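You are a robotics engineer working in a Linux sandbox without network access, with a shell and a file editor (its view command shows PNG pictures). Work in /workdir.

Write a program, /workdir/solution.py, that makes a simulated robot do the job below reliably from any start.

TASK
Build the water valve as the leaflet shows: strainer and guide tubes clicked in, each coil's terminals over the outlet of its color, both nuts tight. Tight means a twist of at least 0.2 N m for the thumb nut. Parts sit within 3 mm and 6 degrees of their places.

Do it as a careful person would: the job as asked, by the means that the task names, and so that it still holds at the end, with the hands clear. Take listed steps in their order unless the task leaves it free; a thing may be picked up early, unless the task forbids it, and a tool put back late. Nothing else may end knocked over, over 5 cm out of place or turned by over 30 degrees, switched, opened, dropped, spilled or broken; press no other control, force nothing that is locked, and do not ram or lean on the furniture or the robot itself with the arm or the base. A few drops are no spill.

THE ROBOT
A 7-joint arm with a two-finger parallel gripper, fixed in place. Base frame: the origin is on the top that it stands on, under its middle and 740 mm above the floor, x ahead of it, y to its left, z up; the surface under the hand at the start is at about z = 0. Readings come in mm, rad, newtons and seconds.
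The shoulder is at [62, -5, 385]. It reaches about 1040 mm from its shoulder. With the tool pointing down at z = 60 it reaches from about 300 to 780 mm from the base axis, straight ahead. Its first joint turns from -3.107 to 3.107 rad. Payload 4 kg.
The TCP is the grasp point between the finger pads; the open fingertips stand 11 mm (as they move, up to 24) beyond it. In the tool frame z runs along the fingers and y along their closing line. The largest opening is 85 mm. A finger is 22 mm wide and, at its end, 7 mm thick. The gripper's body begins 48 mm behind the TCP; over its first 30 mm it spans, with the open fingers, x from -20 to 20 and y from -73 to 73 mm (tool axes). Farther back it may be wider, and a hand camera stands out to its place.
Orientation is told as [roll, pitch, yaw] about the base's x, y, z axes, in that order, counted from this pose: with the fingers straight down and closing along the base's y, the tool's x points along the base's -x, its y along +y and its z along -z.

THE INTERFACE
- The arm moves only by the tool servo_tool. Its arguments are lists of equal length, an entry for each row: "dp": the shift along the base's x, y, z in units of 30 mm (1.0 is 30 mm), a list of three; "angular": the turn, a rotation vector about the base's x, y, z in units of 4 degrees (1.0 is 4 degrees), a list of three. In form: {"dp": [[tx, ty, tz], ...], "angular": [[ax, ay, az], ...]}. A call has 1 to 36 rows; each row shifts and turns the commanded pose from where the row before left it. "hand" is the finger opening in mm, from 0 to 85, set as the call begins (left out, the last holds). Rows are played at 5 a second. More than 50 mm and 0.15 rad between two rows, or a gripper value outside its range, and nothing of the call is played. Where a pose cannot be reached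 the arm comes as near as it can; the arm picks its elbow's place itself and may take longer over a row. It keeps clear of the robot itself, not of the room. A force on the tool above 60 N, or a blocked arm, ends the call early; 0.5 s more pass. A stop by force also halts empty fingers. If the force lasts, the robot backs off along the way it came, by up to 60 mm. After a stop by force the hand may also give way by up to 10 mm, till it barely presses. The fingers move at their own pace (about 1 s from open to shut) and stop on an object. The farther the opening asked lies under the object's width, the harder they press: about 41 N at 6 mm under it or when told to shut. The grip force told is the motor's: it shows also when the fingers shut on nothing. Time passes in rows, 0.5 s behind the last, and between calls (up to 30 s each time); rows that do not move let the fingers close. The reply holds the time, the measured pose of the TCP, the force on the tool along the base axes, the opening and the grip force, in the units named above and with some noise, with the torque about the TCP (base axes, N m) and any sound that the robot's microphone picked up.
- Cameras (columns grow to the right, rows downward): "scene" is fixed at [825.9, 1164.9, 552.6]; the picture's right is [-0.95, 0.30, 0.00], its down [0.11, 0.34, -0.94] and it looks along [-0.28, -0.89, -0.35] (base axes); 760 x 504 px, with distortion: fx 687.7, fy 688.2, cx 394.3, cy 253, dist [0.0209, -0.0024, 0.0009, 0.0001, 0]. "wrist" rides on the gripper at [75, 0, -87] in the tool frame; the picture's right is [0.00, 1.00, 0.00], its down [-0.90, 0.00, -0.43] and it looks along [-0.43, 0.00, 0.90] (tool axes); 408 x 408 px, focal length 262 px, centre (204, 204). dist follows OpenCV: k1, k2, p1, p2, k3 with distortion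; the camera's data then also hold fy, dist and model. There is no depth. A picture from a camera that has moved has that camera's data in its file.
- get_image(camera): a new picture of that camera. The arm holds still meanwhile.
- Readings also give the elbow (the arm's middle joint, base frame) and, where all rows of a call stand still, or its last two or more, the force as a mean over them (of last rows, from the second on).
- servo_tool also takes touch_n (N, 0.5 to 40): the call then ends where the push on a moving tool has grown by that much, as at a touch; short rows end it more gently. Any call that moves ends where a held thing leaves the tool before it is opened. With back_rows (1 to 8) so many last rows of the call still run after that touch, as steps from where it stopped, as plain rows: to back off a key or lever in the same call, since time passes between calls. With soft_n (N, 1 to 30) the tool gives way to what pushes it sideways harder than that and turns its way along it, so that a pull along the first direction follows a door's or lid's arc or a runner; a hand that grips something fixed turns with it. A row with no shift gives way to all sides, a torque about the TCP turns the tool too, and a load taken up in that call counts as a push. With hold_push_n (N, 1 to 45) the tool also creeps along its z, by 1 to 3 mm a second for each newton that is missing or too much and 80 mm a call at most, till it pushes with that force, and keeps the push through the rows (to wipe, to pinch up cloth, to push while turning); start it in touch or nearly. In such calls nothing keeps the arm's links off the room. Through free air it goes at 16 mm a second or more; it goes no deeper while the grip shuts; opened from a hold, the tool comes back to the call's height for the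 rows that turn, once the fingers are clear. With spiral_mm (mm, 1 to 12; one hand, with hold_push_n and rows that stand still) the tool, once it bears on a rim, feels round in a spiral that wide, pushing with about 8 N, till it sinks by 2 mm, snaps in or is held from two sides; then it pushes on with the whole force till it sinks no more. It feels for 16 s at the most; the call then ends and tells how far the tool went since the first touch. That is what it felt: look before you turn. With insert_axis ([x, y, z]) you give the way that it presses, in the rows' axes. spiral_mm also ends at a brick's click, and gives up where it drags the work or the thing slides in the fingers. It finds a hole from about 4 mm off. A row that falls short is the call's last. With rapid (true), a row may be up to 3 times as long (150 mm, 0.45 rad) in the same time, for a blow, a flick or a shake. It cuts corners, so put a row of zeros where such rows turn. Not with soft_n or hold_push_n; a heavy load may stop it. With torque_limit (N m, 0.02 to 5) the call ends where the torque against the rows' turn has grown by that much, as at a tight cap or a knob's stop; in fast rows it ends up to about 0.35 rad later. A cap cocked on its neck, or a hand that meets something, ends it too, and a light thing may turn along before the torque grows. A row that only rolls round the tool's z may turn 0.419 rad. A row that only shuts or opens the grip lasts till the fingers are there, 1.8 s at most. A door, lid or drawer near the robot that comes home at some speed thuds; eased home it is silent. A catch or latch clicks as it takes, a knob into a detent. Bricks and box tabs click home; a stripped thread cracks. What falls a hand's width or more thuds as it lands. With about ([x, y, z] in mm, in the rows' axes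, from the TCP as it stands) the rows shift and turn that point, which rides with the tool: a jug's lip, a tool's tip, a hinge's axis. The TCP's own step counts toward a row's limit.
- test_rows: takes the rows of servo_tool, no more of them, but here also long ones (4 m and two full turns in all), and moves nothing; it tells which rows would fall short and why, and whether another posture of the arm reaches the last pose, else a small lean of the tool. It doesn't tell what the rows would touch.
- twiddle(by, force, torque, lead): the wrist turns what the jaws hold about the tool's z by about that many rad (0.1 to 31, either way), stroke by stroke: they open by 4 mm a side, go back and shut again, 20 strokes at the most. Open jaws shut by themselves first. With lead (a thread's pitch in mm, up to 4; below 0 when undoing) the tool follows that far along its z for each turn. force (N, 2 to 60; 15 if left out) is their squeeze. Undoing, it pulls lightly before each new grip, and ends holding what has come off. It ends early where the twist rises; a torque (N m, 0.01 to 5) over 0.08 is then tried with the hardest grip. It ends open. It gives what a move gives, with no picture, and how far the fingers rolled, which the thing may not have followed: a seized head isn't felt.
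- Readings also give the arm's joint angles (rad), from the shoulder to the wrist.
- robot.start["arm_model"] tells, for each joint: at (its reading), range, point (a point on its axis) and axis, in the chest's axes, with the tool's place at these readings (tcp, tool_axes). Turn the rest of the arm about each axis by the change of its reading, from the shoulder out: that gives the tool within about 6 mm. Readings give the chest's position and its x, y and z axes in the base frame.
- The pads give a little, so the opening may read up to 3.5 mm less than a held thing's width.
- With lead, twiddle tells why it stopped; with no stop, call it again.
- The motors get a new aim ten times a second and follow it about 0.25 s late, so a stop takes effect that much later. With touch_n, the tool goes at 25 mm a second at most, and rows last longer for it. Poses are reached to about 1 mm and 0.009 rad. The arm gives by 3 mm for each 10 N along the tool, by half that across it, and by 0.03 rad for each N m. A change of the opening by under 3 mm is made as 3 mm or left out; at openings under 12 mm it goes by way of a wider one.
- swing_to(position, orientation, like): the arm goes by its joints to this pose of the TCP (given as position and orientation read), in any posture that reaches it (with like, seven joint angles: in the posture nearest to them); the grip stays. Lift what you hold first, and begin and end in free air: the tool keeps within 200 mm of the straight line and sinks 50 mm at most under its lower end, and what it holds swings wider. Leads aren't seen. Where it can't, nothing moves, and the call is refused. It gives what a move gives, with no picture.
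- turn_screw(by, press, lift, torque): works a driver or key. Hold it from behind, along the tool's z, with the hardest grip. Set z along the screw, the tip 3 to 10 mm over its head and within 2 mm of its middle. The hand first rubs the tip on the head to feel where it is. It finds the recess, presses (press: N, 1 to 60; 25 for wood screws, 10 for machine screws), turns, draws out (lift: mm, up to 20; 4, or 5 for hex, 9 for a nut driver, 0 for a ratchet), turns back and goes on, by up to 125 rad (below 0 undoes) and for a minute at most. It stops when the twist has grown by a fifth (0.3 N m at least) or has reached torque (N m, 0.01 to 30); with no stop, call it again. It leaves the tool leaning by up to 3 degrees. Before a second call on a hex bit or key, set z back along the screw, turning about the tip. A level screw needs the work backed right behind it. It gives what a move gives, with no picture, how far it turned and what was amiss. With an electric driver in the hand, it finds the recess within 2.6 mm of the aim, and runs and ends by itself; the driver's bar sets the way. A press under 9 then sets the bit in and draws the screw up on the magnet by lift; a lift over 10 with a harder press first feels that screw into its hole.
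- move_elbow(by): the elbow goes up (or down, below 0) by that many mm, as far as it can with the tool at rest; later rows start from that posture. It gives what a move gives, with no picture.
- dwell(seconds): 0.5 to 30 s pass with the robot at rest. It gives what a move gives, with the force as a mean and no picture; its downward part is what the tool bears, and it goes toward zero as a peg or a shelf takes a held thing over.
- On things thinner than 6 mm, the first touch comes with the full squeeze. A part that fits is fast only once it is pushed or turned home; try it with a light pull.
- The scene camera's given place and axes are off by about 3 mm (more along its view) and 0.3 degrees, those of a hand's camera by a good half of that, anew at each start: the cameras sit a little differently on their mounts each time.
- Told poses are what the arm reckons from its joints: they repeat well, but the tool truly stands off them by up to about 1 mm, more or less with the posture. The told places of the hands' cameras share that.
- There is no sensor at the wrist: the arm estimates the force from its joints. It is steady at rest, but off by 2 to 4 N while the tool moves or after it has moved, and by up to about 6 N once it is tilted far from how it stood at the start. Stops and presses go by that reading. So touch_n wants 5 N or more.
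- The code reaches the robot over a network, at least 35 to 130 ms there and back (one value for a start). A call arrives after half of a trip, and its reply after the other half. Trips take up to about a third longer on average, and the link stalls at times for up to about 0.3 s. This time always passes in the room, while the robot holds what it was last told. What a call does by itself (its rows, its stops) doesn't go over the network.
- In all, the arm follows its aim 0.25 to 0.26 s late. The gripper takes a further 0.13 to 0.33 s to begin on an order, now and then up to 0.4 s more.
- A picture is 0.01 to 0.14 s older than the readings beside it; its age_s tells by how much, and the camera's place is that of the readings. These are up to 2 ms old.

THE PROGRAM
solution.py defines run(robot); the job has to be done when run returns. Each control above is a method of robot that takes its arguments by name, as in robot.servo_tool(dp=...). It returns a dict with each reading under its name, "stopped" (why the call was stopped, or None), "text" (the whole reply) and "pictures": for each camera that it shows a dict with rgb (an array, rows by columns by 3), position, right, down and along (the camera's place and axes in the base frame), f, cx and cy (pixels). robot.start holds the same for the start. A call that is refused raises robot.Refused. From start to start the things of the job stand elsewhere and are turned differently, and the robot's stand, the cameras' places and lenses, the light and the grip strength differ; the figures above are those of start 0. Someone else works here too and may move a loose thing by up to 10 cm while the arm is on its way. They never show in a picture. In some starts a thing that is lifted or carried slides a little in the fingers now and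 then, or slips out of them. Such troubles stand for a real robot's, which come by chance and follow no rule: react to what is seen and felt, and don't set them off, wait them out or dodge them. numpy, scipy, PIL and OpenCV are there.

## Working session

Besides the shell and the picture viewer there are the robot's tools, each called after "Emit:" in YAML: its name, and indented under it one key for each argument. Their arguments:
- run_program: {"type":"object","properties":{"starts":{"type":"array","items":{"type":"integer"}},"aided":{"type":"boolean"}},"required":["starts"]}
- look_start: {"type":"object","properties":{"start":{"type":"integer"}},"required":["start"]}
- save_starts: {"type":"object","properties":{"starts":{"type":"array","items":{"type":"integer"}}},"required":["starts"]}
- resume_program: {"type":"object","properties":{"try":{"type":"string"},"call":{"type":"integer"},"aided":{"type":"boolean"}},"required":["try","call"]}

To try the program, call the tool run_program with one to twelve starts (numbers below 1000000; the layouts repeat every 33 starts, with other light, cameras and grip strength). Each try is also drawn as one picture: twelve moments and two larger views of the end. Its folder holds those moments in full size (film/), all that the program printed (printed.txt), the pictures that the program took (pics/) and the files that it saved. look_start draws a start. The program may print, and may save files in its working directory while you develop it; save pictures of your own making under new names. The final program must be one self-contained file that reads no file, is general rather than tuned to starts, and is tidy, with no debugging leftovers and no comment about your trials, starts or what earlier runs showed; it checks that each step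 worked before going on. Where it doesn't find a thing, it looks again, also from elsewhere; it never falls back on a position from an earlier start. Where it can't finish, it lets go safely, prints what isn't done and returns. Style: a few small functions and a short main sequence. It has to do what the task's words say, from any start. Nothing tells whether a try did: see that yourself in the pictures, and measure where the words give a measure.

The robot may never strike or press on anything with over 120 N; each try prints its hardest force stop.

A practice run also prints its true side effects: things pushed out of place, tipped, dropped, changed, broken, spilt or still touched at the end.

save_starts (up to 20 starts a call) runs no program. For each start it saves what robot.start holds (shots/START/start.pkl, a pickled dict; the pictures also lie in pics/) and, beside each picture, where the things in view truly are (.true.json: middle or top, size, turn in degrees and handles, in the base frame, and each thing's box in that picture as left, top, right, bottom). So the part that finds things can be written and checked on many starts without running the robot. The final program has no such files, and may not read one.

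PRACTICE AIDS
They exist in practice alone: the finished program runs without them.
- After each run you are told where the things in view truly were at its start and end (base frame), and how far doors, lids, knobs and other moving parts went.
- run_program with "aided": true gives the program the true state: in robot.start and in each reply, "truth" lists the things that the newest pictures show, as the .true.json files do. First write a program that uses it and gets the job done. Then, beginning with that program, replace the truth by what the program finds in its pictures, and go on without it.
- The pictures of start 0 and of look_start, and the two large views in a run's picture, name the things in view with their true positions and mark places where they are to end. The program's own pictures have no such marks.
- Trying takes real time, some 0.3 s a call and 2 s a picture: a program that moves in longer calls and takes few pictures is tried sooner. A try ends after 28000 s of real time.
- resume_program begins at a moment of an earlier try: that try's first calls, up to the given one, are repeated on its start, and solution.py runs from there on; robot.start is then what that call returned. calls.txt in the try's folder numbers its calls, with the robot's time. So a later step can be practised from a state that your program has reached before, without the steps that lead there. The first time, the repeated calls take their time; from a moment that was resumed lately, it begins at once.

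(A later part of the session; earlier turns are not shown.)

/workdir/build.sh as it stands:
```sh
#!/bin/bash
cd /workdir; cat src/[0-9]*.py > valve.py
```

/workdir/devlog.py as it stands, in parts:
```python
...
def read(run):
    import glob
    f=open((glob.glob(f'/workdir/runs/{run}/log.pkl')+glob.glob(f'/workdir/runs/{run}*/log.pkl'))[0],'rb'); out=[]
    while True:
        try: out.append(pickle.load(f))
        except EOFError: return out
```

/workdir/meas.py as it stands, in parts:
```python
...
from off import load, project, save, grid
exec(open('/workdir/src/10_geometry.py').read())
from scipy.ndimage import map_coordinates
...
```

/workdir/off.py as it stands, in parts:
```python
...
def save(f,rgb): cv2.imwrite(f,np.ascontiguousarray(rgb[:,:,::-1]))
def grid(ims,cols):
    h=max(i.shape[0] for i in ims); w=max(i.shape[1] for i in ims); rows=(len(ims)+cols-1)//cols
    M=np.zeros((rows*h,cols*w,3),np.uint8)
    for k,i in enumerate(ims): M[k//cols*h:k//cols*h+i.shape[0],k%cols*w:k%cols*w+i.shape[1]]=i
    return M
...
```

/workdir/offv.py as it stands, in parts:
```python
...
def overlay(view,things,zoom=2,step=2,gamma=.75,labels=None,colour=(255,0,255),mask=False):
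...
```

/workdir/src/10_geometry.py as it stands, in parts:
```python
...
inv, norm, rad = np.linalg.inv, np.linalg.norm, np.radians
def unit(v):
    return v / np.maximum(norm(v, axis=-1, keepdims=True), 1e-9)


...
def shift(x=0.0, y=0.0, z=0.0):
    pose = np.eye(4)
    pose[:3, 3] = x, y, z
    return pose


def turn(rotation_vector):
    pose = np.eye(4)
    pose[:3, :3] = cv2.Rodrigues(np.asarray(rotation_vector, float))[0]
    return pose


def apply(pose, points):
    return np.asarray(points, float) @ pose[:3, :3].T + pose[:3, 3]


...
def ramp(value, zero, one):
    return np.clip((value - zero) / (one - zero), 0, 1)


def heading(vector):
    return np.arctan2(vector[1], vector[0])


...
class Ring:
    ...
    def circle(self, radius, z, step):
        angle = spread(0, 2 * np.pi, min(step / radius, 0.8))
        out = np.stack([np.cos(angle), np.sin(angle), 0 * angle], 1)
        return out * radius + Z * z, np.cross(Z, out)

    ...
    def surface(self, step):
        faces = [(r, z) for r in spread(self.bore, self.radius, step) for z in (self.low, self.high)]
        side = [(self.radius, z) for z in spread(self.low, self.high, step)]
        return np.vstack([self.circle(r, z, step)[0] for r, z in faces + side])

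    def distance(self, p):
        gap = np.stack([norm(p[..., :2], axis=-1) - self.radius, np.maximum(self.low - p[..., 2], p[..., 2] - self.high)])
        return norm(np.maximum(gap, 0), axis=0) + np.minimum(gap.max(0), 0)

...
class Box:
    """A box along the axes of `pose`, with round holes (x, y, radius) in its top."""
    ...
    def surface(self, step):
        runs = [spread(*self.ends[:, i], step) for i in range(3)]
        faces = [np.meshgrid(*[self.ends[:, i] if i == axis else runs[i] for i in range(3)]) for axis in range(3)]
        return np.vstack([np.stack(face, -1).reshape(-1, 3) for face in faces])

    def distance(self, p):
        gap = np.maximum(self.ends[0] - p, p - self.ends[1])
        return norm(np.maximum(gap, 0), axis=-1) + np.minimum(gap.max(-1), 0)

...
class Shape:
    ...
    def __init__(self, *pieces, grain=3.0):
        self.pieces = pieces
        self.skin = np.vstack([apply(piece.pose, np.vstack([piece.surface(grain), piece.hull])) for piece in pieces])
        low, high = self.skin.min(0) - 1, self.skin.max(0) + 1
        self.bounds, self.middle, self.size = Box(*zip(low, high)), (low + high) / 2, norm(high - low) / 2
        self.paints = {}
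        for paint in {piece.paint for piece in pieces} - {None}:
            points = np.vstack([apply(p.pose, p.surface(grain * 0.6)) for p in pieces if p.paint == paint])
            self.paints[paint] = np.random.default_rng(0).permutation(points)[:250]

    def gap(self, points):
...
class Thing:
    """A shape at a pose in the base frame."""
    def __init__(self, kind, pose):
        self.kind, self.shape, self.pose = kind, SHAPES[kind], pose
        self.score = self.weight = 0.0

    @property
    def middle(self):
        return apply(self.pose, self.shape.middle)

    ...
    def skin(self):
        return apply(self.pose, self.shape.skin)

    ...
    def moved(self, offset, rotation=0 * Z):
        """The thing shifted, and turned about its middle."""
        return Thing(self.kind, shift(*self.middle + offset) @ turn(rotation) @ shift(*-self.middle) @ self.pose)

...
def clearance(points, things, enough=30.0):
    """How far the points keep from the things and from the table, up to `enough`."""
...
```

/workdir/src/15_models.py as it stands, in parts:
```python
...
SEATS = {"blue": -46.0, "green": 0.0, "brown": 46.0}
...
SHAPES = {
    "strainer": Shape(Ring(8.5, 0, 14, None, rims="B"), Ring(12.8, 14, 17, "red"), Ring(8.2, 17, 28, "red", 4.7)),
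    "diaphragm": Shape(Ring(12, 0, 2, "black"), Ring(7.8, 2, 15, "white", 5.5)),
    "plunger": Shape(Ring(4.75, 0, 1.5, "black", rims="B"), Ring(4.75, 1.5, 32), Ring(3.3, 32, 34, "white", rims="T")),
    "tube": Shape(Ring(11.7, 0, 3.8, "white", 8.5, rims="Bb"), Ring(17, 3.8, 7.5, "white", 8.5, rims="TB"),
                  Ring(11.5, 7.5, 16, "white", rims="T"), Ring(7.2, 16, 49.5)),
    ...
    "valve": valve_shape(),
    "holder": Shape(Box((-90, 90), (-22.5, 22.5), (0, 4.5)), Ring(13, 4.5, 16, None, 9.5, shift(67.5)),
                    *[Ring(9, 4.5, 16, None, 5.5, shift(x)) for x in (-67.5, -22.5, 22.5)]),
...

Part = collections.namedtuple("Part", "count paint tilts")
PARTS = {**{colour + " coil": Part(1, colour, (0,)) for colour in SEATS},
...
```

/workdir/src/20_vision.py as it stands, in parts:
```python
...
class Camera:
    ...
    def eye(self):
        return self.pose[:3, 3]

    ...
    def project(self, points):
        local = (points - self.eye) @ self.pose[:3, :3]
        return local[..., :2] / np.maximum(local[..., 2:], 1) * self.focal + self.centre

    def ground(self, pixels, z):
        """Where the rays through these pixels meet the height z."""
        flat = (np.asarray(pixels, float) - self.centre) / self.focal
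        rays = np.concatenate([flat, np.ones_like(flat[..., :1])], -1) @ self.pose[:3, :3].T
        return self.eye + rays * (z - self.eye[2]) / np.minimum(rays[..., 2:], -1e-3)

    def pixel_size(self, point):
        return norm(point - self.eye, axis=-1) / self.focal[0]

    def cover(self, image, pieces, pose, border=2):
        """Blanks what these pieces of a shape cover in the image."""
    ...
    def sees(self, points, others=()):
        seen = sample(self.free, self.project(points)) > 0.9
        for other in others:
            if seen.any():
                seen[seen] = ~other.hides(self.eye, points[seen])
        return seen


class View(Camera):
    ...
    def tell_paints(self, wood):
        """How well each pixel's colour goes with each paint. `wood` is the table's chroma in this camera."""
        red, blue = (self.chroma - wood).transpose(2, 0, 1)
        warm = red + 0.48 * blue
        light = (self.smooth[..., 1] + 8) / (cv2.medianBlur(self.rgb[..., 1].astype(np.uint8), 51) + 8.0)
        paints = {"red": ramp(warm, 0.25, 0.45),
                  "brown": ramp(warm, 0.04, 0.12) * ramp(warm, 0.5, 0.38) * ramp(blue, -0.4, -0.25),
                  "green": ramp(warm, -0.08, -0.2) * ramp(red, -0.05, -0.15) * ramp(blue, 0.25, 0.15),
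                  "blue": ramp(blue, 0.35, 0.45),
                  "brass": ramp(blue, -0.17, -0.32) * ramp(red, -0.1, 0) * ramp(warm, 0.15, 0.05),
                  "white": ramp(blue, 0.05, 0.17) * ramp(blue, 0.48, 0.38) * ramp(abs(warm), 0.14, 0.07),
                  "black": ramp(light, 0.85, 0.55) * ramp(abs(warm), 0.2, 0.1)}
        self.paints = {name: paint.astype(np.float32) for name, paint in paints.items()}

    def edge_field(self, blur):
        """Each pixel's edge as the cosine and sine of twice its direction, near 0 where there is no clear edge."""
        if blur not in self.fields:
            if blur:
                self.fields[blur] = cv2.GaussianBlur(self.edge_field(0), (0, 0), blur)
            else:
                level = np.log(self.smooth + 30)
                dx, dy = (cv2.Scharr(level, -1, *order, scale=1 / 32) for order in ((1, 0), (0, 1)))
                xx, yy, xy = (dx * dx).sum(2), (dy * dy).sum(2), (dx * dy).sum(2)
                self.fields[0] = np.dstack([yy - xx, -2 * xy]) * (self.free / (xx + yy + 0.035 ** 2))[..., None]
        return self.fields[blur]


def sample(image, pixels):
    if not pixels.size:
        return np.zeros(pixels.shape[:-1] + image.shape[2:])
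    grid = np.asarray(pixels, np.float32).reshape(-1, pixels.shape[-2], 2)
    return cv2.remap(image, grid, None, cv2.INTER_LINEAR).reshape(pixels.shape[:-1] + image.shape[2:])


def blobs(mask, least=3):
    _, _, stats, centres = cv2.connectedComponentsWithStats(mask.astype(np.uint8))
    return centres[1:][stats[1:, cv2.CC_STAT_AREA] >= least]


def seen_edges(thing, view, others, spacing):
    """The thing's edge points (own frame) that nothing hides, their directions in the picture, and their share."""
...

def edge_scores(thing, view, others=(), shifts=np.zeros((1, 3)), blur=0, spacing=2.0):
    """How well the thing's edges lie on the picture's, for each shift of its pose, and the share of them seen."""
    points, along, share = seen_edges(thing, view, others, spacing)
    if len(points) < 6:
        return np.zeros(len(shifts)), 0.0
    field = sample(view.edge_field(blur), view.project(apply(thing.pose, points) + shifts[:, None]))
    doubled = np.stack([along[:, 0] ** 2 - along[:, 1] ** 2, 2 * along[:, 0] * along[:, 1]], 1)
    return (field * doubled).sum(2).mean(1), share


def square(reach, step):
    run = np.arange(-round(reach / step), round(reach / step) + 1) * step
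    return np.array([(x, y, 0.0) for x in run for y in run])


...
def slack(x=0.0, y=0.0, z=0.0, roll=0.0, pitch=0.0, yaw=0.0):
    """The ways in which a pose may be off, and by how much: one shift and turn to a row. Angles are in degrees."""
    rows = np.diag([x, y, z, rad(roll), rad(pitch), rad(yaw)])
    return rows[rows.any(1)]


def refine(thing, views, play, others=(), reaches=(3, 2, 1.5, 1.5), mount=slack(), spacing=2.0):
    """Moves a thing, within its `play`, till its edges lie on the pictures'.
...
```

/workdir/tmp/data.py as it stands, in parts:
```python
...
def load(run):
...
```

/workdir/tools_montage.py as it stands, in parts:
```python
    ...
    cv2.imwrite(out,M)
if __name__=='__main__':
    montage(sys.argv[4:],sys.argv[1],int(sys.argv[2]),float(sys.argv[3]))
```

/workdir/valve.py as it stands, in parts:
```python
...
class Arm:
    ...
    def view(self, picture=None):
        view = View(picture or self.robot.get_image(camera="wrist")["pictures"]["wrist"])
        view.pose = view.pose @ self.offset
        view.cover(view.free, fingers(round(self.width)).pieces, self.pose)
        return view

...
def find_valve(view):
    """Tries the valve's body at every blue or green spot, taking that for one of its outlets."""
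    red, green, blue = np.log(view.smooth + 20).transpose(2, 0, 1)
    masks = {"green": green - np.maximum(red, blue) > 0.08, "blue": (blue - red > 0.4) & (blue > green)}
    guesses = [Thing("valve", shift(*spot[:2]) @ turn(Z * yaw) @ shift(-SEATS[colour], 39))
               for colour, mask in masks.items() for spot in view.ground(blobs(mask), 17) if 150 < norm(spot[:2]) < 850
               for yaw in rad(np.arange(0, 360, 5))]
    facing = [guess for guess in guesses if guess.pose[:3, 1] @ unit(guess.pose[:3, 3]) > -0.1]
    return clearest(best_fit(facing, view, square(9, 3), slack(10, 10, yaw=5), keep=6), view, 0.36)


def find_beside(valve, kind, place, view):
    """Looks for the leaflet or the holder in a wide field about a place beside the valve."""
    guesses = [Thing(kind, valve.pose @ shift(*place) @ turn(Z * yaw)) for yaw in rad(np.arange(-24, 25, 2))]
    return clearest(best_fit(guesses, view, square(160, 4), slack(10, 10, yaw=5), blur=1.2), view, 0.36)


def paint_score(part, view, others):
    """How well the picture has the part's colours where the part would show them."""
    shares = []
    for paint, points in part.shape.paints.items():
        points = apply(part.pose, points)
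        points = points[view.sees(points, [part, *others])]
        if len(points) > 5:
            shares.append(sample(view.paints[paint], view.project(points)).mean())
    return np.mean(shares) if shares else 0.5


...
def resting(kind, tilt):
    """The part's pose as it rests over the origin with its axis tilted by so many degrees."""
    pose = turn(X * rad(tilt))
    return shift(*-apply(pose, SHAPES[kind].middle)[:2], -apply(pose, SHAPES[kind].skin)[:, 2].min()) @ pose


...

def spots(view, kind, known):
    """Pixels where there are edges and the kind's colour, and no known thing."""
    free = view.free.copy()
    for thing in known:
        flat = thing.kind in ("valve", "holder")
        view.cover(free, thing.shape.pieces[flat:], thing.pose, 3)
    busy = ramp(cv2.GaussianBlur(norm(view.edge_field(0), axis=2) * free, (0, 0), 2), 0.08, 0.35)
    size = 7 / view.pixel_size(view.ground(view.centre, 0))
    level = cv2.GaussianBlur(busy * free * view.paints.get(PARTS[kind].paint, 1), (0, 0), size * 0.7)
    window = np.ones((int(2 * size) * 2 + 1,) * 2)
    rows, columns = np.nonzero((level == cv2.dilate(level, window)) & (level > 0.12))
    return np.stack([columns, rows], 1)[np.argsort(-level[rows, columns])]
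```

View /workdir/tmp/a.png

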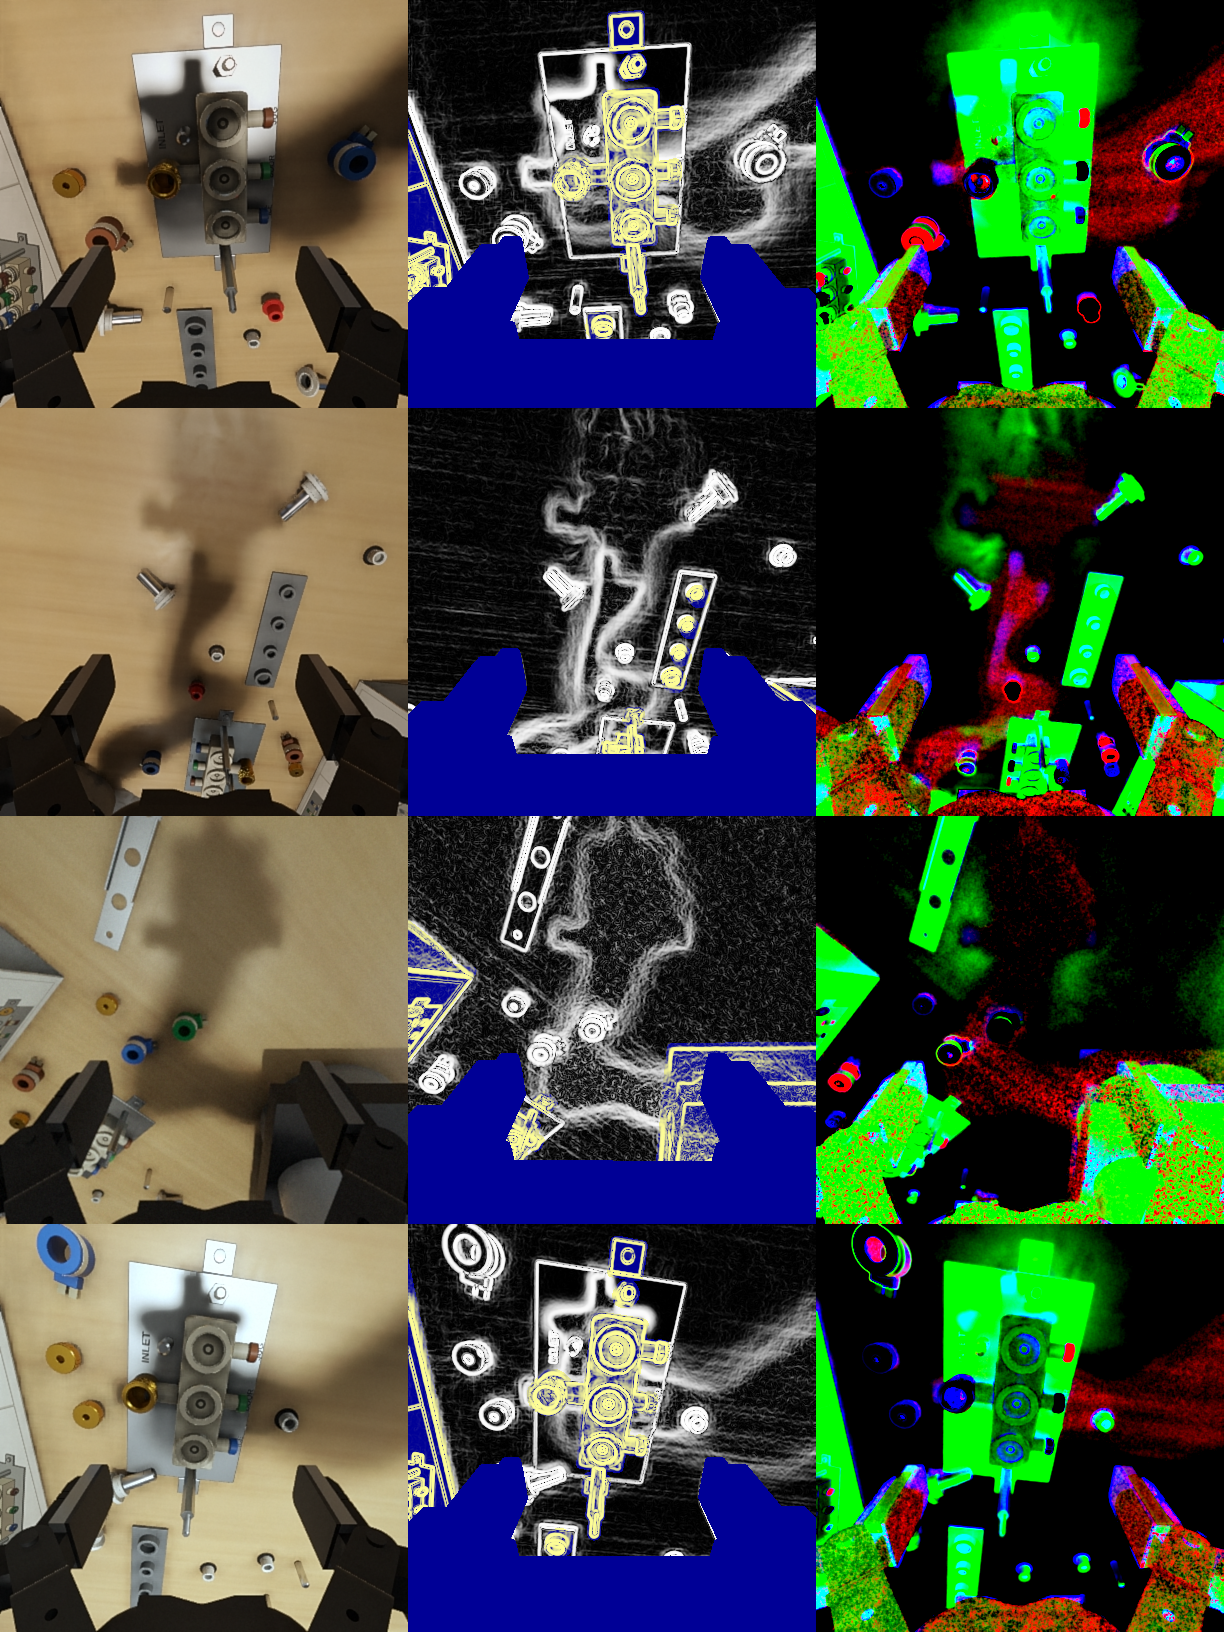

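```bash
cd /workdir; python - <<'E'
s=open('src/10_geometry.py').read()
s=s.replace('''        self.bounds, self.middle, self.size = Box(*zip(low, high)), (low + high) / 2, norm(high - low) / 2
        self.paints = {}
        for paint in {piece.paint for piece in pieces} - {None}:
            points = np.vstack([apply(p.pose, p.surface(grain * 0.6)) for p in pieces if p.paint == paint])
            self.paints[paint] = np.random.default_rng(0).permutation(points)[:250]
''','''        self.bounds, self.middle = Box(*zip(low, high)), Z * (low + high) / 2
        self.size = norm(self.skin - self.middle, axis=1).max()
        painted = [(piece.paint, apply(piece.pose, piece.surface(grain * 0.6))) for piece in pieces if piece.paint]
        self.paints = [(paint, points[::len(points) // 200 + 1]) for paint, points in painted]
''')
s=s.replace("        self.score = self.weight = 0.0\n","        self.evidence = self.weight = 0.0\n")
open('src/10_geometry.py','w').write(s)

s=open('src/20_vision.py').read()
a=s.index("    def edge_field"); b=s.index("def sample(")
s=s[:a]+'''    def edge_field(self, blur):
        """Each pixel's edge as the cosine and sine of twice its direction, near 0 where there is no sharp edge."""
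        if not self.fields:
            dx, dy = (cv2.Scharr(np.log(self.smooth + 30), -1, *order, scale=1 / 32) for order in ((1, 0), (0, 1)))
            shading = sum((cv2.GaussianBlur(slope, (0, 0), 3.5) ** 2).sum(2) for slope in (dx, dy))
            xx, yy, xy = (dx * dx).sum(2), (dy * dy).sum(2), (dx * dy).sum(2)
            sharp = ramp(shading / (xx + yy + 1e-9), 0.7, 0.25) * self.free / (xx + yy + 0.035 ** 2)
            self.fields[0] = np.dstack([(yy - xx) * sharp, -2 * xy * sharp])
        if blur not in self.fields:
            self.fields[blur] = cv2.GaussianBlur(self.fields[0], (0, 0), blur)
        return self.fields[blur]


'''+s[b:]
a=s.index("def edge_scores"); b=s.index("def square(")
s=s[:a]+'''def edge_scores(thing, view, others=(), shifts=np.zeros((1, 3)), blur=0, spacing=2.0):
    """How well the thing's edges lie on the picture's for each shift, and the share and the number of them seen."""
    points, along, share = seen_edges(thing, view, others, spacing)
    if len(points) < 6:
        return np.zeros(len(shifts)), 0.0, 0
    field = sample(view.edge_field(blur), view.project(apply(thing.pose, points) + shifts[:, None]))
    doubled = np.stack([along[:, 0] ** 2 - along[:, 1] ** 2, 2 * along[:, 0] * along[:, 1]], 1)
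    return field.reshape(len(shifts), -1) @ doubled.ravel() / len(points), share, len(points)


'''+s[b:]
open('src/20_vision.py','w').write(s)
s=open('src/15_models.py').read()
s=s[:s.index('Part = collections')]+'''Part = collections.namedtuple("Part", "count paint tilts least")
PARTS = {**{colour + " coil": Part(1, colour, (0,), 0.36) for colour in SEATS},
         "strainer": Part(1, "red", (0, 110), 0.36), "nut": Part(2, "brass", (0,), 0.36),
         "tube": Part(3, "white", (0, 103), 0.33), "yoke": Part(1, "white", (0,), 0.45),
         "holder": Part(1, "white", (0,), 0.45), "diaphragm": Part(3, "white", (0,), 0.5),
         "plunger": Part(3, None, (0, 90), 0.38)}
'''
s=s.replace('Box((-90, 90), (-22.5, 22.5), (0, 4.5)), Ring','Box((-90, 90), (-22.5, 22.5), (0, 4.5), "white"), Ring')
open('src/15_models.py','w').write(s)
E
cat > src/40_find.py <<'E'


# ---------------------------------------------------------------- finding things

def best_shifts(guesses, view, shifts, others=(), blur=1.0, spacing=3.0):
    """The guesses, each shifted to where its edges lie best on the picture's; those that explain most come first."""
    tried = []
    for guess in guesses:
        scores, _, count = edge_scores(guess, view, others, apply(turn(Z * heading(guess.pose[:, 0])), shifts), blur, spacing)
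        offset = apply(turn(Z * heading(guess.pose[:, 0])), shifts[scores.argmax()])
        tried.append(((scores.max() - 0.15) * count, guess.moved(offset)))
    return [thing for gain, thing in sorted(tried, key=lambda entry: -entry[0]) if gain > 0]


def clearest(things, view, play):
    """Refines the things and gives the one that fits best, if it fits well."""
    fitted = [refine(thing, [view], play)[0] for thing in things]
    rated = [(np.sqrt(share) * scores[0], thing) for thing in fitted for scores, share, _ in [edge_scores(thing, view)]]
    score, thing = max(rated, key=lambda entry: entry[0], default=(0, None))
    return thing if score > 0.3 else None


def find_valve(view):
    """Tries the valve's body at every blue or green spot, taking that for one of its outlets."""
    red, green, blue = np.log(view.smooth + 20).transpose(2, 0, 1)
    masks = {"green": green - np.maximum(red, blue) > 0.08, "blue": (blue - red > 0.4) & (blue > green)}
    guesses = [Thing("valve", shift(*spot[:2]) @ turn(Z * yaw) @ shift(-SEATS[colour], 39))
               for colour, mask in masks.items() for spot in view.ground(blobs(mask), 17) if 150 < norm(spot[:2]) < 850
               for yaw in rad(np.arange(0, 360, 5))]
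    facing = [guess for guess in guesses if guess.pose[:3, 1] @ unit(guess.pose[:3, 3]) > -0.1]
    return clearest(best_shifts(facing, view, square(9, 3))[:6], view, slack(10, 10, yaw=5))


def find_beside(valve, kind, place, view):
    """Looks for the leaflet or the holder in a wide field about a place beside the valve."""
    guesses = [Thing(kind, valve.pose @ shift(*place) @ turn(Z * yaw)) for yaw in rad(np.arange(-24, 25, 2))]
    return clearest(best_shifts(guesses, view, square(160, 4), blur=1.2)[:2], view, slack(10, 10, yaw=5))


def paint_score(part, view, others):
    """How well the picture has the part's colours where the part would show them."""
    shares = []
    for paint, points in part.shape.paints:
        points = apply(part.pose, points)
        points = points[view.sees(points, [part, *others])]
        if len(points) > 5:
            shares.append(sample(view.paints[paint], view.project(points)).mean())
    return np.mean(shares) if shares else 0.5


def match(part, view, others, leeway=0):
    """How well a part matches a picture, within some leeway, and how much that picture has to say about it."""
    size = view.pixel_size(part.middle)
    if size > 2.2 or not view.sees(apply(part.pose, part.shape.skin[::40])).any():
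        return 0.0, 0.0
    shifts = square(leeway, 0.7 * size)
    scores, share, _ = edge_scores(part, view, others, shifts)
    paint = paint_score(part.moved(shifts[scores.argmax()]), view, others)
    return scores.max() * (0.3 + 0.7 * ramp(paint, 0, 0.6)), ramp(share, 0.3, 1) ** 2 / max(size, 0.7) ** 2


@functools.cache
def resting(kind, tilt):
    """The part's pose as it rests over the origin with its axis tilted by so many degrees."""
    pose = turn(X * rad(tilt))
    return shift(*-apply(pose, SHAPES[kind].middle)[:2], -apply(pose, SHAPES[kind].skin)[:, 2].min()) @ pose


def has_heading(part):
    return part.kind in ("yoke", "holder") or "coil" in part.kind or 0.1 < part.tilt < 3


def spots(view, paint, known):
    """Pixels, the likeliest first, with this colour and with edges in several directions, outside the known things."""
    free = view.free.copy()
    for thing in known:
        view.cover(free, thing.shape.pieces[thing.kind in ("valve", "holder"):], thing.pose, 3)
    field = view.edge_field(0) * (ramp(norm(view.edge_field(0), axis=2), 0.25, 0.6) * free)[..., None]
    size = 4 / view.pixel_size(view.ground(view.centre, 0))
    corner = cv2.GaussianBlur(norm(field, axis=2), (0, 0), size) - norm(cv2.GaussianBlur(field, (0, 0), size), axis=2)
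    level = cv2.GaussianBlur(corner * free * view.paints.get(paint, 1), (0, 0), size)
    while level.max() > 0.025:
        pixel = cv2.minMaxLoc(level)[3]
        cv2.circle(level, pixel, round(5 * size), 0, -1)
        yield np.array(pixel)


def overlap(one, other):
    return clearance(one.skin[::3], [other], 1) < -2.5 or clearance(other.skin[::3], [one], 1) < -2.5


class Bench:
    """What is known of the things on the table."""

    def __init__(self, valve, leaflet):
        self.fixed = [valve, leaflet, Thing("prop", leaflet.pose), Thing("wall", leaflet.pose), Thing("stand", np.eye(4))]
        self.valve, self.built, self.loose, self.guesses, self.views = valve, [], [], [], []

    @property
    def things(self):
        return self.fixed + self.built + self.loose

    def besides(self, part):
        return [thing for thing in self.things if thing is not part and (thing not in self.loose or not overlap(thing, part))]

    def floor(self, point):
        """The height of the table, or of the plate that lies there."""
        for thing in self.things:
            plate = thing.shape.pieces[0]
            if thing.kind in ("valve", "holder") and plate.distance(apply(inv(thing.pose), point) * (1, 1, 0)) <= 0:
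                return plate.ends[1, 2]
        return 0.0

    def weigh(self, part, view):
        score, weight = match(part, view, self.besides(part), leeway=3)
        part.evidence += weight * (score - PARTS[part.kind].least)
        part.weight += weight
        return score

    def search(self, view, kind, pixel):
        """The ways in which a part of this kind may rest at this pixel."""
        for tilt in PARTS[kind].tilts:
            rest = Thing(kind, resting(kind, tilt))
            floor = self.floor(view.ground(pixel, rest.middle[2])) * (kind != "holder")
            place = view.ground(pixel, rest.middle[2] + floor)
            guess, size = rest.moved((*place[:2], floor)), view.pixel_size(place)
            if rest.shape.size > 50:
                shifts = np.array([(x, y, 0) for x in np.arange(-96, 97, 4) for y in np.arange(-21, 22, 3)])
                guesses = [guess.moved(0, Z * yaw) for yaw in rad(np.arange(0, 180 if kind == "yoke" else 360, 4))]
                guesses = best_shifts(guesses, view, shifts, blur=1.5, spacing=7)[:3]
                guesses = best_shifts(guesses, view, square(3, size))[:1]
            else:
                guesses = [guess.moved(0, Z * yaw) for yaw in rad(np.arange(0, 360 if has_heading(guess) else 1, 15))]
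                guesses = best_shifts(guesses, view, square(16, 1.7 * size))[:1]
            for guess in guesses:
                guess = guess.moved(Z * (self.floor(guess.middle) - floor) * (kind != "holder"))
                yield refine(guess, [view], slack(4, 4, yaw=8 * has_heading(guess)))[0]

    def choose(self):
        """Keeps the guesses that explain most and leave each other room."""
        self.guesses = [guess for guess in self.guesses if guess.evidence > -0.3]
        self.loose = []
        for guess in sorted(self.guesses, key=lambda guess: -guess.evidence * guess.shape.size):
            if guess.evidence > 0.01 and not any(overlap(guess, part) for part in self.loose):
                self.loose.append(guess)

    def sure(self, kind):
        return sum(part.kind == kind and part.evidence > 0.2 for part in self.loose)

    def missing(self, kind):
        return PARTS[kind].count - self.sure(kind) - sum(part.kind == kind for part in self.built)

    def take_in(self, view):
        """Weighs what is known against a new picture, and looks for further parts in it."""
        self.views.append(view)
        scores = {guess: self.weigh(guess, view) for guess in self.guesses}
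        self.choose()
        for kind, spec in PARTS.items():
            known = self.fixed + self.built + [part for part in self.loose if part.evidence > 0.2 or
                                               scores.get(part, 1) > PARTS[part.kind].least + 0.1]
            places = ((pixel, view.ground(pixel, 12)) for pixel in spots(view, spec.paint, known))
            for pixel, place in itertools.islice(places, 12 * (self.missing(kind) > 0)):
                if view.pixel_size(place) > 2 or not self.within(place) or clearance(place[None], self.loose, 5) < 3 and False:
                    continue
                self.n += 1
                for part in self.search(view, kind, pixel):
                    fits = not any(overlap(part, thing) for thing in self.fixed + self.built)
                    score, weight = match(part, view, self.besides(part))
                    if fits and weight and score > spec.least - 0.04:
                        for earlier in self.views:
                            self.weigh(part, earlier)
                        self.guesses.append(part)
                        self.choose()

    def within(self, points):
        """Whether points lie in the field about the valve in which parts are looked for."""
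        return norm(apply(inv(self.valve.pose), points)[..., :2] / (600, 430), axis=-1) < 1
E
./build.sh
cat > tmp/t3.py <<'E'
from tmp.data import *
import time,sys
def same(t,f):
    if t.kind!=f.kind or norm(t.middle-f.middle)>6: return False
    if t.kind=='plunger': return abs(t.pose[:3,2]@f.pose[:3,2])>.9
    if t.kind=='yoke': return abs(t.pose[:3,0]@f.pose[:3,0])>.99
    if 'coil' in t.kind: return t.pose[:3,0]@f.pose[:3,0]>.95
    return t.pose[:3,2]@f.pose[:3,2]>.95
def report(b,T):
    f=lambda p:'%s %.2f/%.1f t%d %s'%(p.kind,p.evidence,p.weight,np.degrees(p.tilt)+.5,apply(inv(b.valve.pose),p.middle)[:2].round())
    return 'MISS %s FALSE %s'%([f(t) for t in T if not any(same(t,p) for p in b.loose)],[f(p) for p in b.loose if p.kind!='holder' and not any(same(t,p) for t in T)])
if __name__=='__main__':
  for run in sys.argv[1:]:
    things,views,T=load(run)
    G=apply(things[0].pose,square(450,12)*(1,.4,0))
    wood=np.median(np.vstack([sample(v.chroma,v.project(G[v.sees(G,things)])) for v in views[:4]]),0)
    for v in views: v.tell_paints(wood)
    lf=things[1]; lf=refine(lf,views[:4],slack(8,8,yaw=2),reaches=(8,5,3,2))[0]
    b=Bench(things[0],lf); h=refine(things[2],views[:4],slack(8,8,yaw=2),reaches=(6,4,3,2))[0]; h.evidence=.3; b.guesses=[h]
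    for i,v in enumerate(views[:14]):
        t0=time.time(); b.n=0; b.take_in(v); m=sum(max(0,b.missing(k)) for k in PARTS)
        print(run,i,'searches',b.n,'%.1fs'%(time.time()-t0),'pool',len(b.guesses),'missing',m,report(b,T) if i>=7 or m==0 else '')
        if m==0: break
    print([ '%s %.2f'%(p.kind[:5],p.evidence/p.weight+PARTS[p.kind].least) for p in b.loose])
E
(python tmp/t3.py 008_start3 008_start30 > tmp/o1 & python tmp/t3.py 008_start16 008_start17 > tmp/o2; wait); cat tmp/o1 tmp/o2 | cut -c1-330
```

```text
008_start3 0 searches 59 4.9s pool 29 missing 16 
008_start3 1 searches 53 8.7s pool 40 missing 10 
008_start3 2 searches 49 7.3s pool 42 missing 8 
008_start3 3 searches 40 7.6s pool 46 missing 7 
008_start3 4 searches 23 4.5s pool 53 missing 7 
008_start3 5 searches 36 5.1s pool 51 missing 5 
008_start3 6 searches 23 4.3s pool 54 missing 4 
008_start3 7 searches 16 2.6s pool 54 missing 3 MISS ['blue coil 0.00/0.0 t0 [   6. -114.]', 'green coil 0.00/0.0 t0 [180.  97.]', 'nut 0.00/0.0 t0 [268.  73.]'] FALSE ['blue coil 0.80/2.8 t0 [   6. -114.]', 'green coil 0.37/1.3 t0 [178.  97.]']
008_start3 8 searches 1 0.4s pool 54 missing 2 MISS ['blue coil 0.00/0.0 t0 [   6. -114.]', 'green coil 0.00/0.0 t0 [180.  97.]', 'nut 0.00/0.0 t0 [268.  73.]'] FALSE ['blue coil 0.80/2.8 t0 [   6. -114.]', 'green coil 0.48/1.8 t0 [178.  97.]']
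008_start3 9 searches 4 0.6s pool 54 missing 2 MISS ['blue coil 0.00/0.0 t0 [   6. -114.]', 'green coil 0.00/0.0 t0 [180.  97.]', 'nut 0.00/0.0 t0 [268.  73.]'] FALSE ['blue coil 0.80/2.8 t0 [   6. -114.]', 'green coil 0.58/2.5 t0 [178.  97.]']
008_start3 10 searches 12 1.6s pool 53 missing 1 MISS ['blue coil 0.00/0.0 t0 [   6. -114.]', 'green coil 0.00/0.0 t0 [180.  97.]', 'nut 0.00/0.0 t0 [268.  73.]'] FALSE ['blue coil 0.80/2.8 t0 [   6. -114.]', 'green coil 0.58/2.5 t0 [178.  97.]']
008_start3 11 searches 8 1.0s pool 52 missing 1 MISS ['blue coil 0.00/0.0 t0 [   6. -114.]', 'green coil 0.00/0.0 t0 [180.  97.]', 'nut 0.00/0.0 t0 [268.  73.]'] FALSE ['blue coil 0.84/3.3 t0 [   6. -114.]', 'green coil 0.58/2.5 t0 [178.  97.]']
008_start3 12 searches 12 1.0s pool 51 missing 1 MISS ['blue coil 0.00/0.0 t0 [   6. -114.]', 'green coil 0.00/0.0 t0 [180.  97.]', 'nut 0.00/0.0 t0 [268.  73.]'] FALSE ['blue coil 0.84/3.3 t0 [   6. -114.]', 'green coil 0.58/2.5 t0 [178.  97.]']
008_start3 13 searches 4 0.5s pool 51 missing 1 MISS ['blue coil 0.00/0.0 t0 [   6. -114.]', 'green coil 0.00/0.0 t0 [180.  97.]', 'nut 0.00/0.0 t0 [268.  73.]'] FALSE ['blue coil 0.84/3.3 t0 [   6. -114.]', 'green coil 0.58/2.5 t0 [178.  97.]']
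['holde 0.85', 'yoke 0.64', 'yoke 0.64', 'yoke 0.64', 'yoke 0.64', 'yoke 0.64', 'yoke 0.64', 'yoke 0.64', 'brown 0.65', 'plung 0.71', 'blue  0.62', 'green 0.59', 'strai 0.65', 'strai 0.65', 'strai 0.65', 'strai 0.65', 'tube 0.53', 'plung 0.70', 'plung 0.70', 'diaph 0.85', 'nut 0.72', 'nut 0.72', 'nut 0.72', 'nut 0.72', 'diaph 0.
008_start30 0 searches 65 4.7s pool 30 missing 16 
008_start30 1 searches 56 6.7s pool 41 missing 10 
008_start30 2 searches 37 6.2s pool 41 missing 10 
008_start30 3 searches 37 6.2s pool 41 missing 8 
008_start30 4 searches 6 1.2s pool 42 missing 6 
008_start30 5 searches 4 0.6s pool 42 missing 5 
008_start30 6 searches 4 0.6s pool 42 missing 5 
008_start30 7 searches 4 0.6s pool 42 missing 5 MISS ['plunger 0.00/0.0 t0 [-76.  12.]', 'diaphragm 0.00/0.0 t0 [-322.  -34.]', 'tube 0.00/0.0 t103 [-118. -218.]', 'tube 0.00/0.0 t103 [-451.  -77.]', 'tube 0.00/0.0 t103 [-215. -147.]'] FALSE ['tube 0.01/0.2 t103 [-114. -213.]']
008_start30 8 searches 4 0.6s pool 42 missing 5 MISS ['plunger 0.00/0.0 t0 [-76.  12.]', 'diaphragm 0.00/0.0 t0 [-322.  -34.]', 'tube 0.00/0.0 t103 [-118. -218.]', 'tube 0.00/0.0 t103 [-451.  -77.]', 'tube 0.00/0.0 t103 [-215. -147.]'] FALSE ['tube 0.01/0.2 t103 [-114. -213.]']
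008_start30 9 searches 4 0.6s pool 42 missing 5 MISS ['plunger 0.00/0.0 t0 [-76.  12.]', 'diaphragm 0.00/0.0 t0 [-322.  -34.]', 'tube 0.00/0.0 t103 [-118. -218.]', 'tube 0.00/0.0 t103 [-451.  -77.]', 'tube 0.00/0.0 t103 [-215. -147.]'] FALSE ['tube 0.01/0.2 t103 [-114. -213.]']
008_start30 10 searches 4 0.6s pool 42 missing 5 MISS ['plunger 0.00/0.0 t0 [-76.  12.]', 'diaphragm 0.00/0.0 t0 [-322.  -34.]', 'tube 0.00/0.0 t103 [-118. -218.]', 'tube 0.00/0.0 t103 [-451.  -77.]', 'tube 0.00/0.0 t103 [-215. -147.]'] FALSE ['tube 0.01/0.2 t103 [-114. -213.]']
008_start30 11 searches 4 0.6s pool 42 missing 5 MISS ['plunger 0.00/0.0 t0 [-76.  12.]', 'diaphragm 0.00/0.0 t0 [-322.  -34.]', 'tube 0.00/0.0 t103 [-118. -218.]', 'tube 0.00/0.0 t103 [-451.  -77.]', 'tube 0.00/0.0 t103 [-215. -147.]'] FALSE ['tube 0.01/0.2 t103 [-114. -213.]']
008_start30 12 searches 4 0.6s pool 42 missing 5 MISS ['plunger 0.00/0.0 t0 [-76.  12.]', 'diaphragm 0.00/0.0 t0 [-322.  -34.]', 'tube 0.00/0.0 t103 [-118. -218.]', 'tube 0.00/0.0 t103 [-451.  -77.]', 'tube 0.00/0.0 t103 [-215. -147.]'] FALSE ['tube 0.01/0.2 t103 [-114. -213.]']
008_start30 13 searches 4 0.6s pool 42 missing 5 MISS ['plunger 0.00/0.0 t0 [-76.  12.]', 'diaphragm 0.00/0.0 t0 [-322.  -34.]', 'tube 0.00/0.0 t103 [-118. -218.]', 'tube 0.00/0.0 t103 [-451.  -77.]', 'tube 0.00/0.0 t103 [-215. -147.]'] FALSE ['tube 0.01/0.2 t103 [-114. -213.]']
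['yoke 0.64', 'yoke 0.62', 'yoke 0.62', 'yoke 0.62', 'yoke 0.62', 'yoke 0.61', 'yoke 0.61', 'green 0.71', 'blue  0.70', 'brown 0.69', 'nut 0.83', 'nut 0.83', 'nut 0.83', 'nut 0.83', 'nut 0.83', 'holde inf', 'plung 0.69', 'plung 0.69', 'nut 0.73', 'nut 0.73', 'nut 0.72', 'diaph 0.85', 'plung 0.73', 'plung 0.73', 'diaph 0.82', 'st
008_start16 0 searches 24 2.1s pool 7 missing 16 
008_start16 1 searches 67 10.8s pool 23 missing 10 
008_start16 2 searches 48 7.6s pool 23 missing 10 
008_start16 3 searches 48 6.9s pool 24 missing 9 
008_start16 4 searches 48 6.4s pool 34 missing 7 
008_start16 5 searches 35 6.5s pool 52 missing 5 
008_start16 6 searches 16 3.2s pool 53 missing 4 
008_start16 7 searches 24 4.7s pool 53 missing 3 MISS ['blue coil 0.00/0.0 t0 [196.  63.]'] FALSE ['blue coil 0.20/0.6 t0 [195.  64.]', 'plunger 0.03/0.3 t0 [-206.  204.]', 'plunger 0.02/0.8 t90 [ 22. -25.]']
008_start16 8 searches 4 0.8s pool 53 missing 1 MISS ['blue coil 0.00/0.0 t0 [196.  63.]'] FALSE ['blue coil 0.33/1.0 t0 [195.  64.]', 'plunger 0.03/0.3 t0 [-206.  204.]', 'plunger 0.02/0.8 t90 [ 22. -25.]']
008_start16 9 searches 0 0.4s pool 53 missing 0 MISS ['blue coil 0.00/0.0 t0 [196.  63.]'] FALSE ['blue coil 0.33/1.0 t0 [195.  64.]', 'plunger 0.04/0.6 t0 [-206.  204.]', 'plunger 0.02/0.8 t90 [ 22. -25.]']
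['holde 0.93', 'brown 0.69', 'yoke 0.74', 'yoke 0.74', 'yoke 0.74', 'yoke 0.74', 'yoke 0.74', 'yoke 0.74', 'yoke 0.74', 'yoke 0.74', 'yoke 0.74', 'yoke 0.74', 'plung 0.68', 'plung 0.67', 'diaph 0.84', 'nut 0.73', 'green 0.65', 'tube 0.54', 'strai 0.66', 'strai 0.66', 'strai 0.66', 'blue  0.69', 'plung 0.63', 'nut 0.83', 'plung 0
008_start17 0 searches 32 2.9s pool 10 missing 16 
008_start17 1 searches 63 7.5s pool 27 missing 12 
008_start17 2 searches 55 7.5s pool 37 missing 12 
008_start17 3 searches 57 7.4s pool 42 missing 9 
008_start17 4 searches 13 1.4s pool 45 missing 7 
008_start17 5 searches 27 3.3s pool 50 missing 3 
008_start17 6 searches 5 1.4s pool 49 missing 2 
008_start17 7 searches 5 1.6s pool 47 missing 1 MISS [] FALSE ['plunger 0.04/0.7 t0 [91.  7.]']
008_start17 8 searches 0 0.2s pool 47 missing 1 MISS [] FALSE ['plunger 0.04/0.7 t0 [91.  7.]']
008_start17 9 searches 1 0.4s pool 47 missing 1 MISS [] FALSE ['plunger 0.04/0.7 t0 [91.  7.]']
008_start17 10 searches 7 2.2s pool 44 missing 1 MISS [] FALSE ['plunger 0.04/0.7 t0 [91.  7.]']
008_start17 11 searches 0 0.3s pool 44 missing 0 MISS [] FALSE []
['holde 0.83', 'yoke 0.69', 'blue  0.68', 'green 0.65', 'diaph 0.86', 'nut 0.77', 'nut 0.77', 'nut 0.77', 'brown 0.54', 'tube 0.58', 'tube 0.58', 'diaph 0.83', 'tube 0.51', 'tube 0.46', 'nut 0.56', 'nut 0.55', 'strai 0.56', 'strai 0.56', 'plung 0.63', 'diaph 0.80', 'plung 0.45', 'plung 0.45', 'plung 0.54', 'plung 0.46']/workdir/tmp/t3.py:24: RuntimeWarning: divide by zero encountered in scalar divide
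  print([ '%s %.2f'%(p.kind[:5],p.evidence/p.weight+PARTS[p.kind].least) for p in b.loose])
```

```bash
cd /workdir; python - <<'E'
s=open('src/20_vision.py').read()
s=s.replace('ramp(red, -0.1, 0) * ramp(warm, 0.15, 0.05)','ramp(red, -0.22, -0.12) * ramp(warm, 0.15, 0.05)')
open('src/20_vision.py','w').write(s)
s=open('src/40_find.py').read()
s=s.replace('''    return clearance(one.skin[::3], [other], 1) < -2.5 or clearance(other.skin[::3], [one], 1) < -2.5
''','''    """Whether two things claim the same room."""
    return norm(one.middle - other.middle) < one.shape.size + other.shape.size and any(
        clearance(a.skin[::4], [b], 1) < -2.5 or b.kind != "valve" and b.shape.bounds.distance(apply(inv(b.pose), a.middle)) < 0
        for a, b in ((one, other), (other, one)))
''')
s=s.replace('''def spots(view, paint, known):''','''def spots(view, kind, known):''')
s=s.replace('''        view.cover(free, thing.shape.pieces[thing.kind in ("valve", "holder"):], thing.pose, 3)
''','''        on_plate = thing.kind in ("valve", "holder") and SHAPES[kind].size < 25
        view.cover(free, thing.shape.pieces[on_plate:], thing.pose, 3)
''')
s=s.replace("view.paints.get(paint, 1)","view.paints.get(PARTS[kind].paint, 1)")
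s=s.replace("spots(view, spec.paint, known)","spots(view, kind, known)")
s=s.replace('''or clearance(place[None], self.loose, 5) < 3 and False:''','''or clearance(place[None], [p for p in self.loose if p.kind == kind and p not in scores], 20) < 15:''')
open('src/40_find.py','w').write(s)
E
./build.sh; sed -i "s/p.evidence\/p.weight+/p.evidence\/(p.weight+1e-6)+/; s/if i>=7 or m==0/if i in (7,10) or m==0/; s/views\[:14\]/views[:5 if '30' in run else 11]/" tmp/t3.py
(python tmp/t3.py 008_start3 008_start30 > tmp/o1 & python tmp/t3.py 008_start16 008_start17 > tmp/o2; wait); cat tmp/o1 tmp/o2 | cut -c1-330
cat > tmp/t6.py <<'E'
from tmp.data import *
ims=[]
for run in ('008_start3','008_start16','008_start17'):
    things,views,T=load(run)
    for t in T:
        if 'coil' not in t.kind: continue
        vs=sorted([v for v in views if edge_scores(t,v,things)[1]>.95],key=lambda v:v.pixel_size(t.middle))[:2]
        for v in vs:
            f=refine(t,[v],slack(3,3))[0]; c=((v.project(t.middle)+.5)*6).astype(int)
            im=np.pad(overlay(v,[f],zoom=6),((200,200),(200,200),(0,0))); ims.append(im[c[1]+50:c[1]+350,c[0]+50:c[0]+350])
off.save('tmp/a.png',off.grid(ims,6))
E
python tmp/t6.py
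```

```text
Traceback (most recent call last):
  File "/workdir/tmp/t3.py", line 21, in <module>
    t0=time.time(); b.n=0; b.take_in(v); m=sum(max(0,b.missing(k)) for k in PARTS)
                           ~~~~~~~~~^^^
  File "/workdir/valve.py", line 804, in take_in
    for pixel, place in itertools.islice(places, 12 * (self.missing(kind) > 0)):
                        ~~~~~~~~~~~~~~~~^^^^^^^^^^^^^^^^^^^^^^^^^^^^^^^^^^^^^^^
  File "/workdir/valve.py", line 803, in <genexpr>
    places = ((pixel, view.ground(pixel, 12)) for pixel in spots(view, kind, known))
                                                           ~~~~~^^^^^^^^^^^^^^^^^^^
  File "/workdir/valve.py", line 716, in spots
    view.cover(free, thing.shape.pieces[on_plate:], thing.pose, 3)
                     ~~~~~~~~~~~~~~~~~~^^^^^^^^^^^
TypeError: slice indices must be integers or None or have an __index__ method
Traceback (most recent call last):
  File "/workdir/tmp/t3.py", line 21, in <module>
    t0=time.time(); b.n=0; b.take_in(v); m=sum(max(0,b.missing(k)) for k in PARTS)
                           ~~~~~~~~~^^^
  File "/workdir/valve.py", line 804, in take_in
    for pixel, place in itertools.islice(places, 12 * (self.missing(kind) > 0)):
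                        ~~~~~~~~~~~~~~~~^^^^^^^^^^^^^^^^^^^^^^^^^^^^^^^^^^^^^^^
  File "/workdir/valve.py", line 803, in <genexpr>
    places = ((pixel, view.ground(pixel, 12)) for pixel in spots(view, kind, known))
                                                           ~~~~~^^^^^^^^^^^^^^^^^^^
  File "/workdir/valve.py", line 716, in spots
    view.cover(free, thing.shape.pieces[on_plate:], thing.pose, 3)
                     ~~~~~~~~~~~~~~~~~~^^^^^^^^^^^
TypeError: slice indices must be integers or None or have an __index__ method
```

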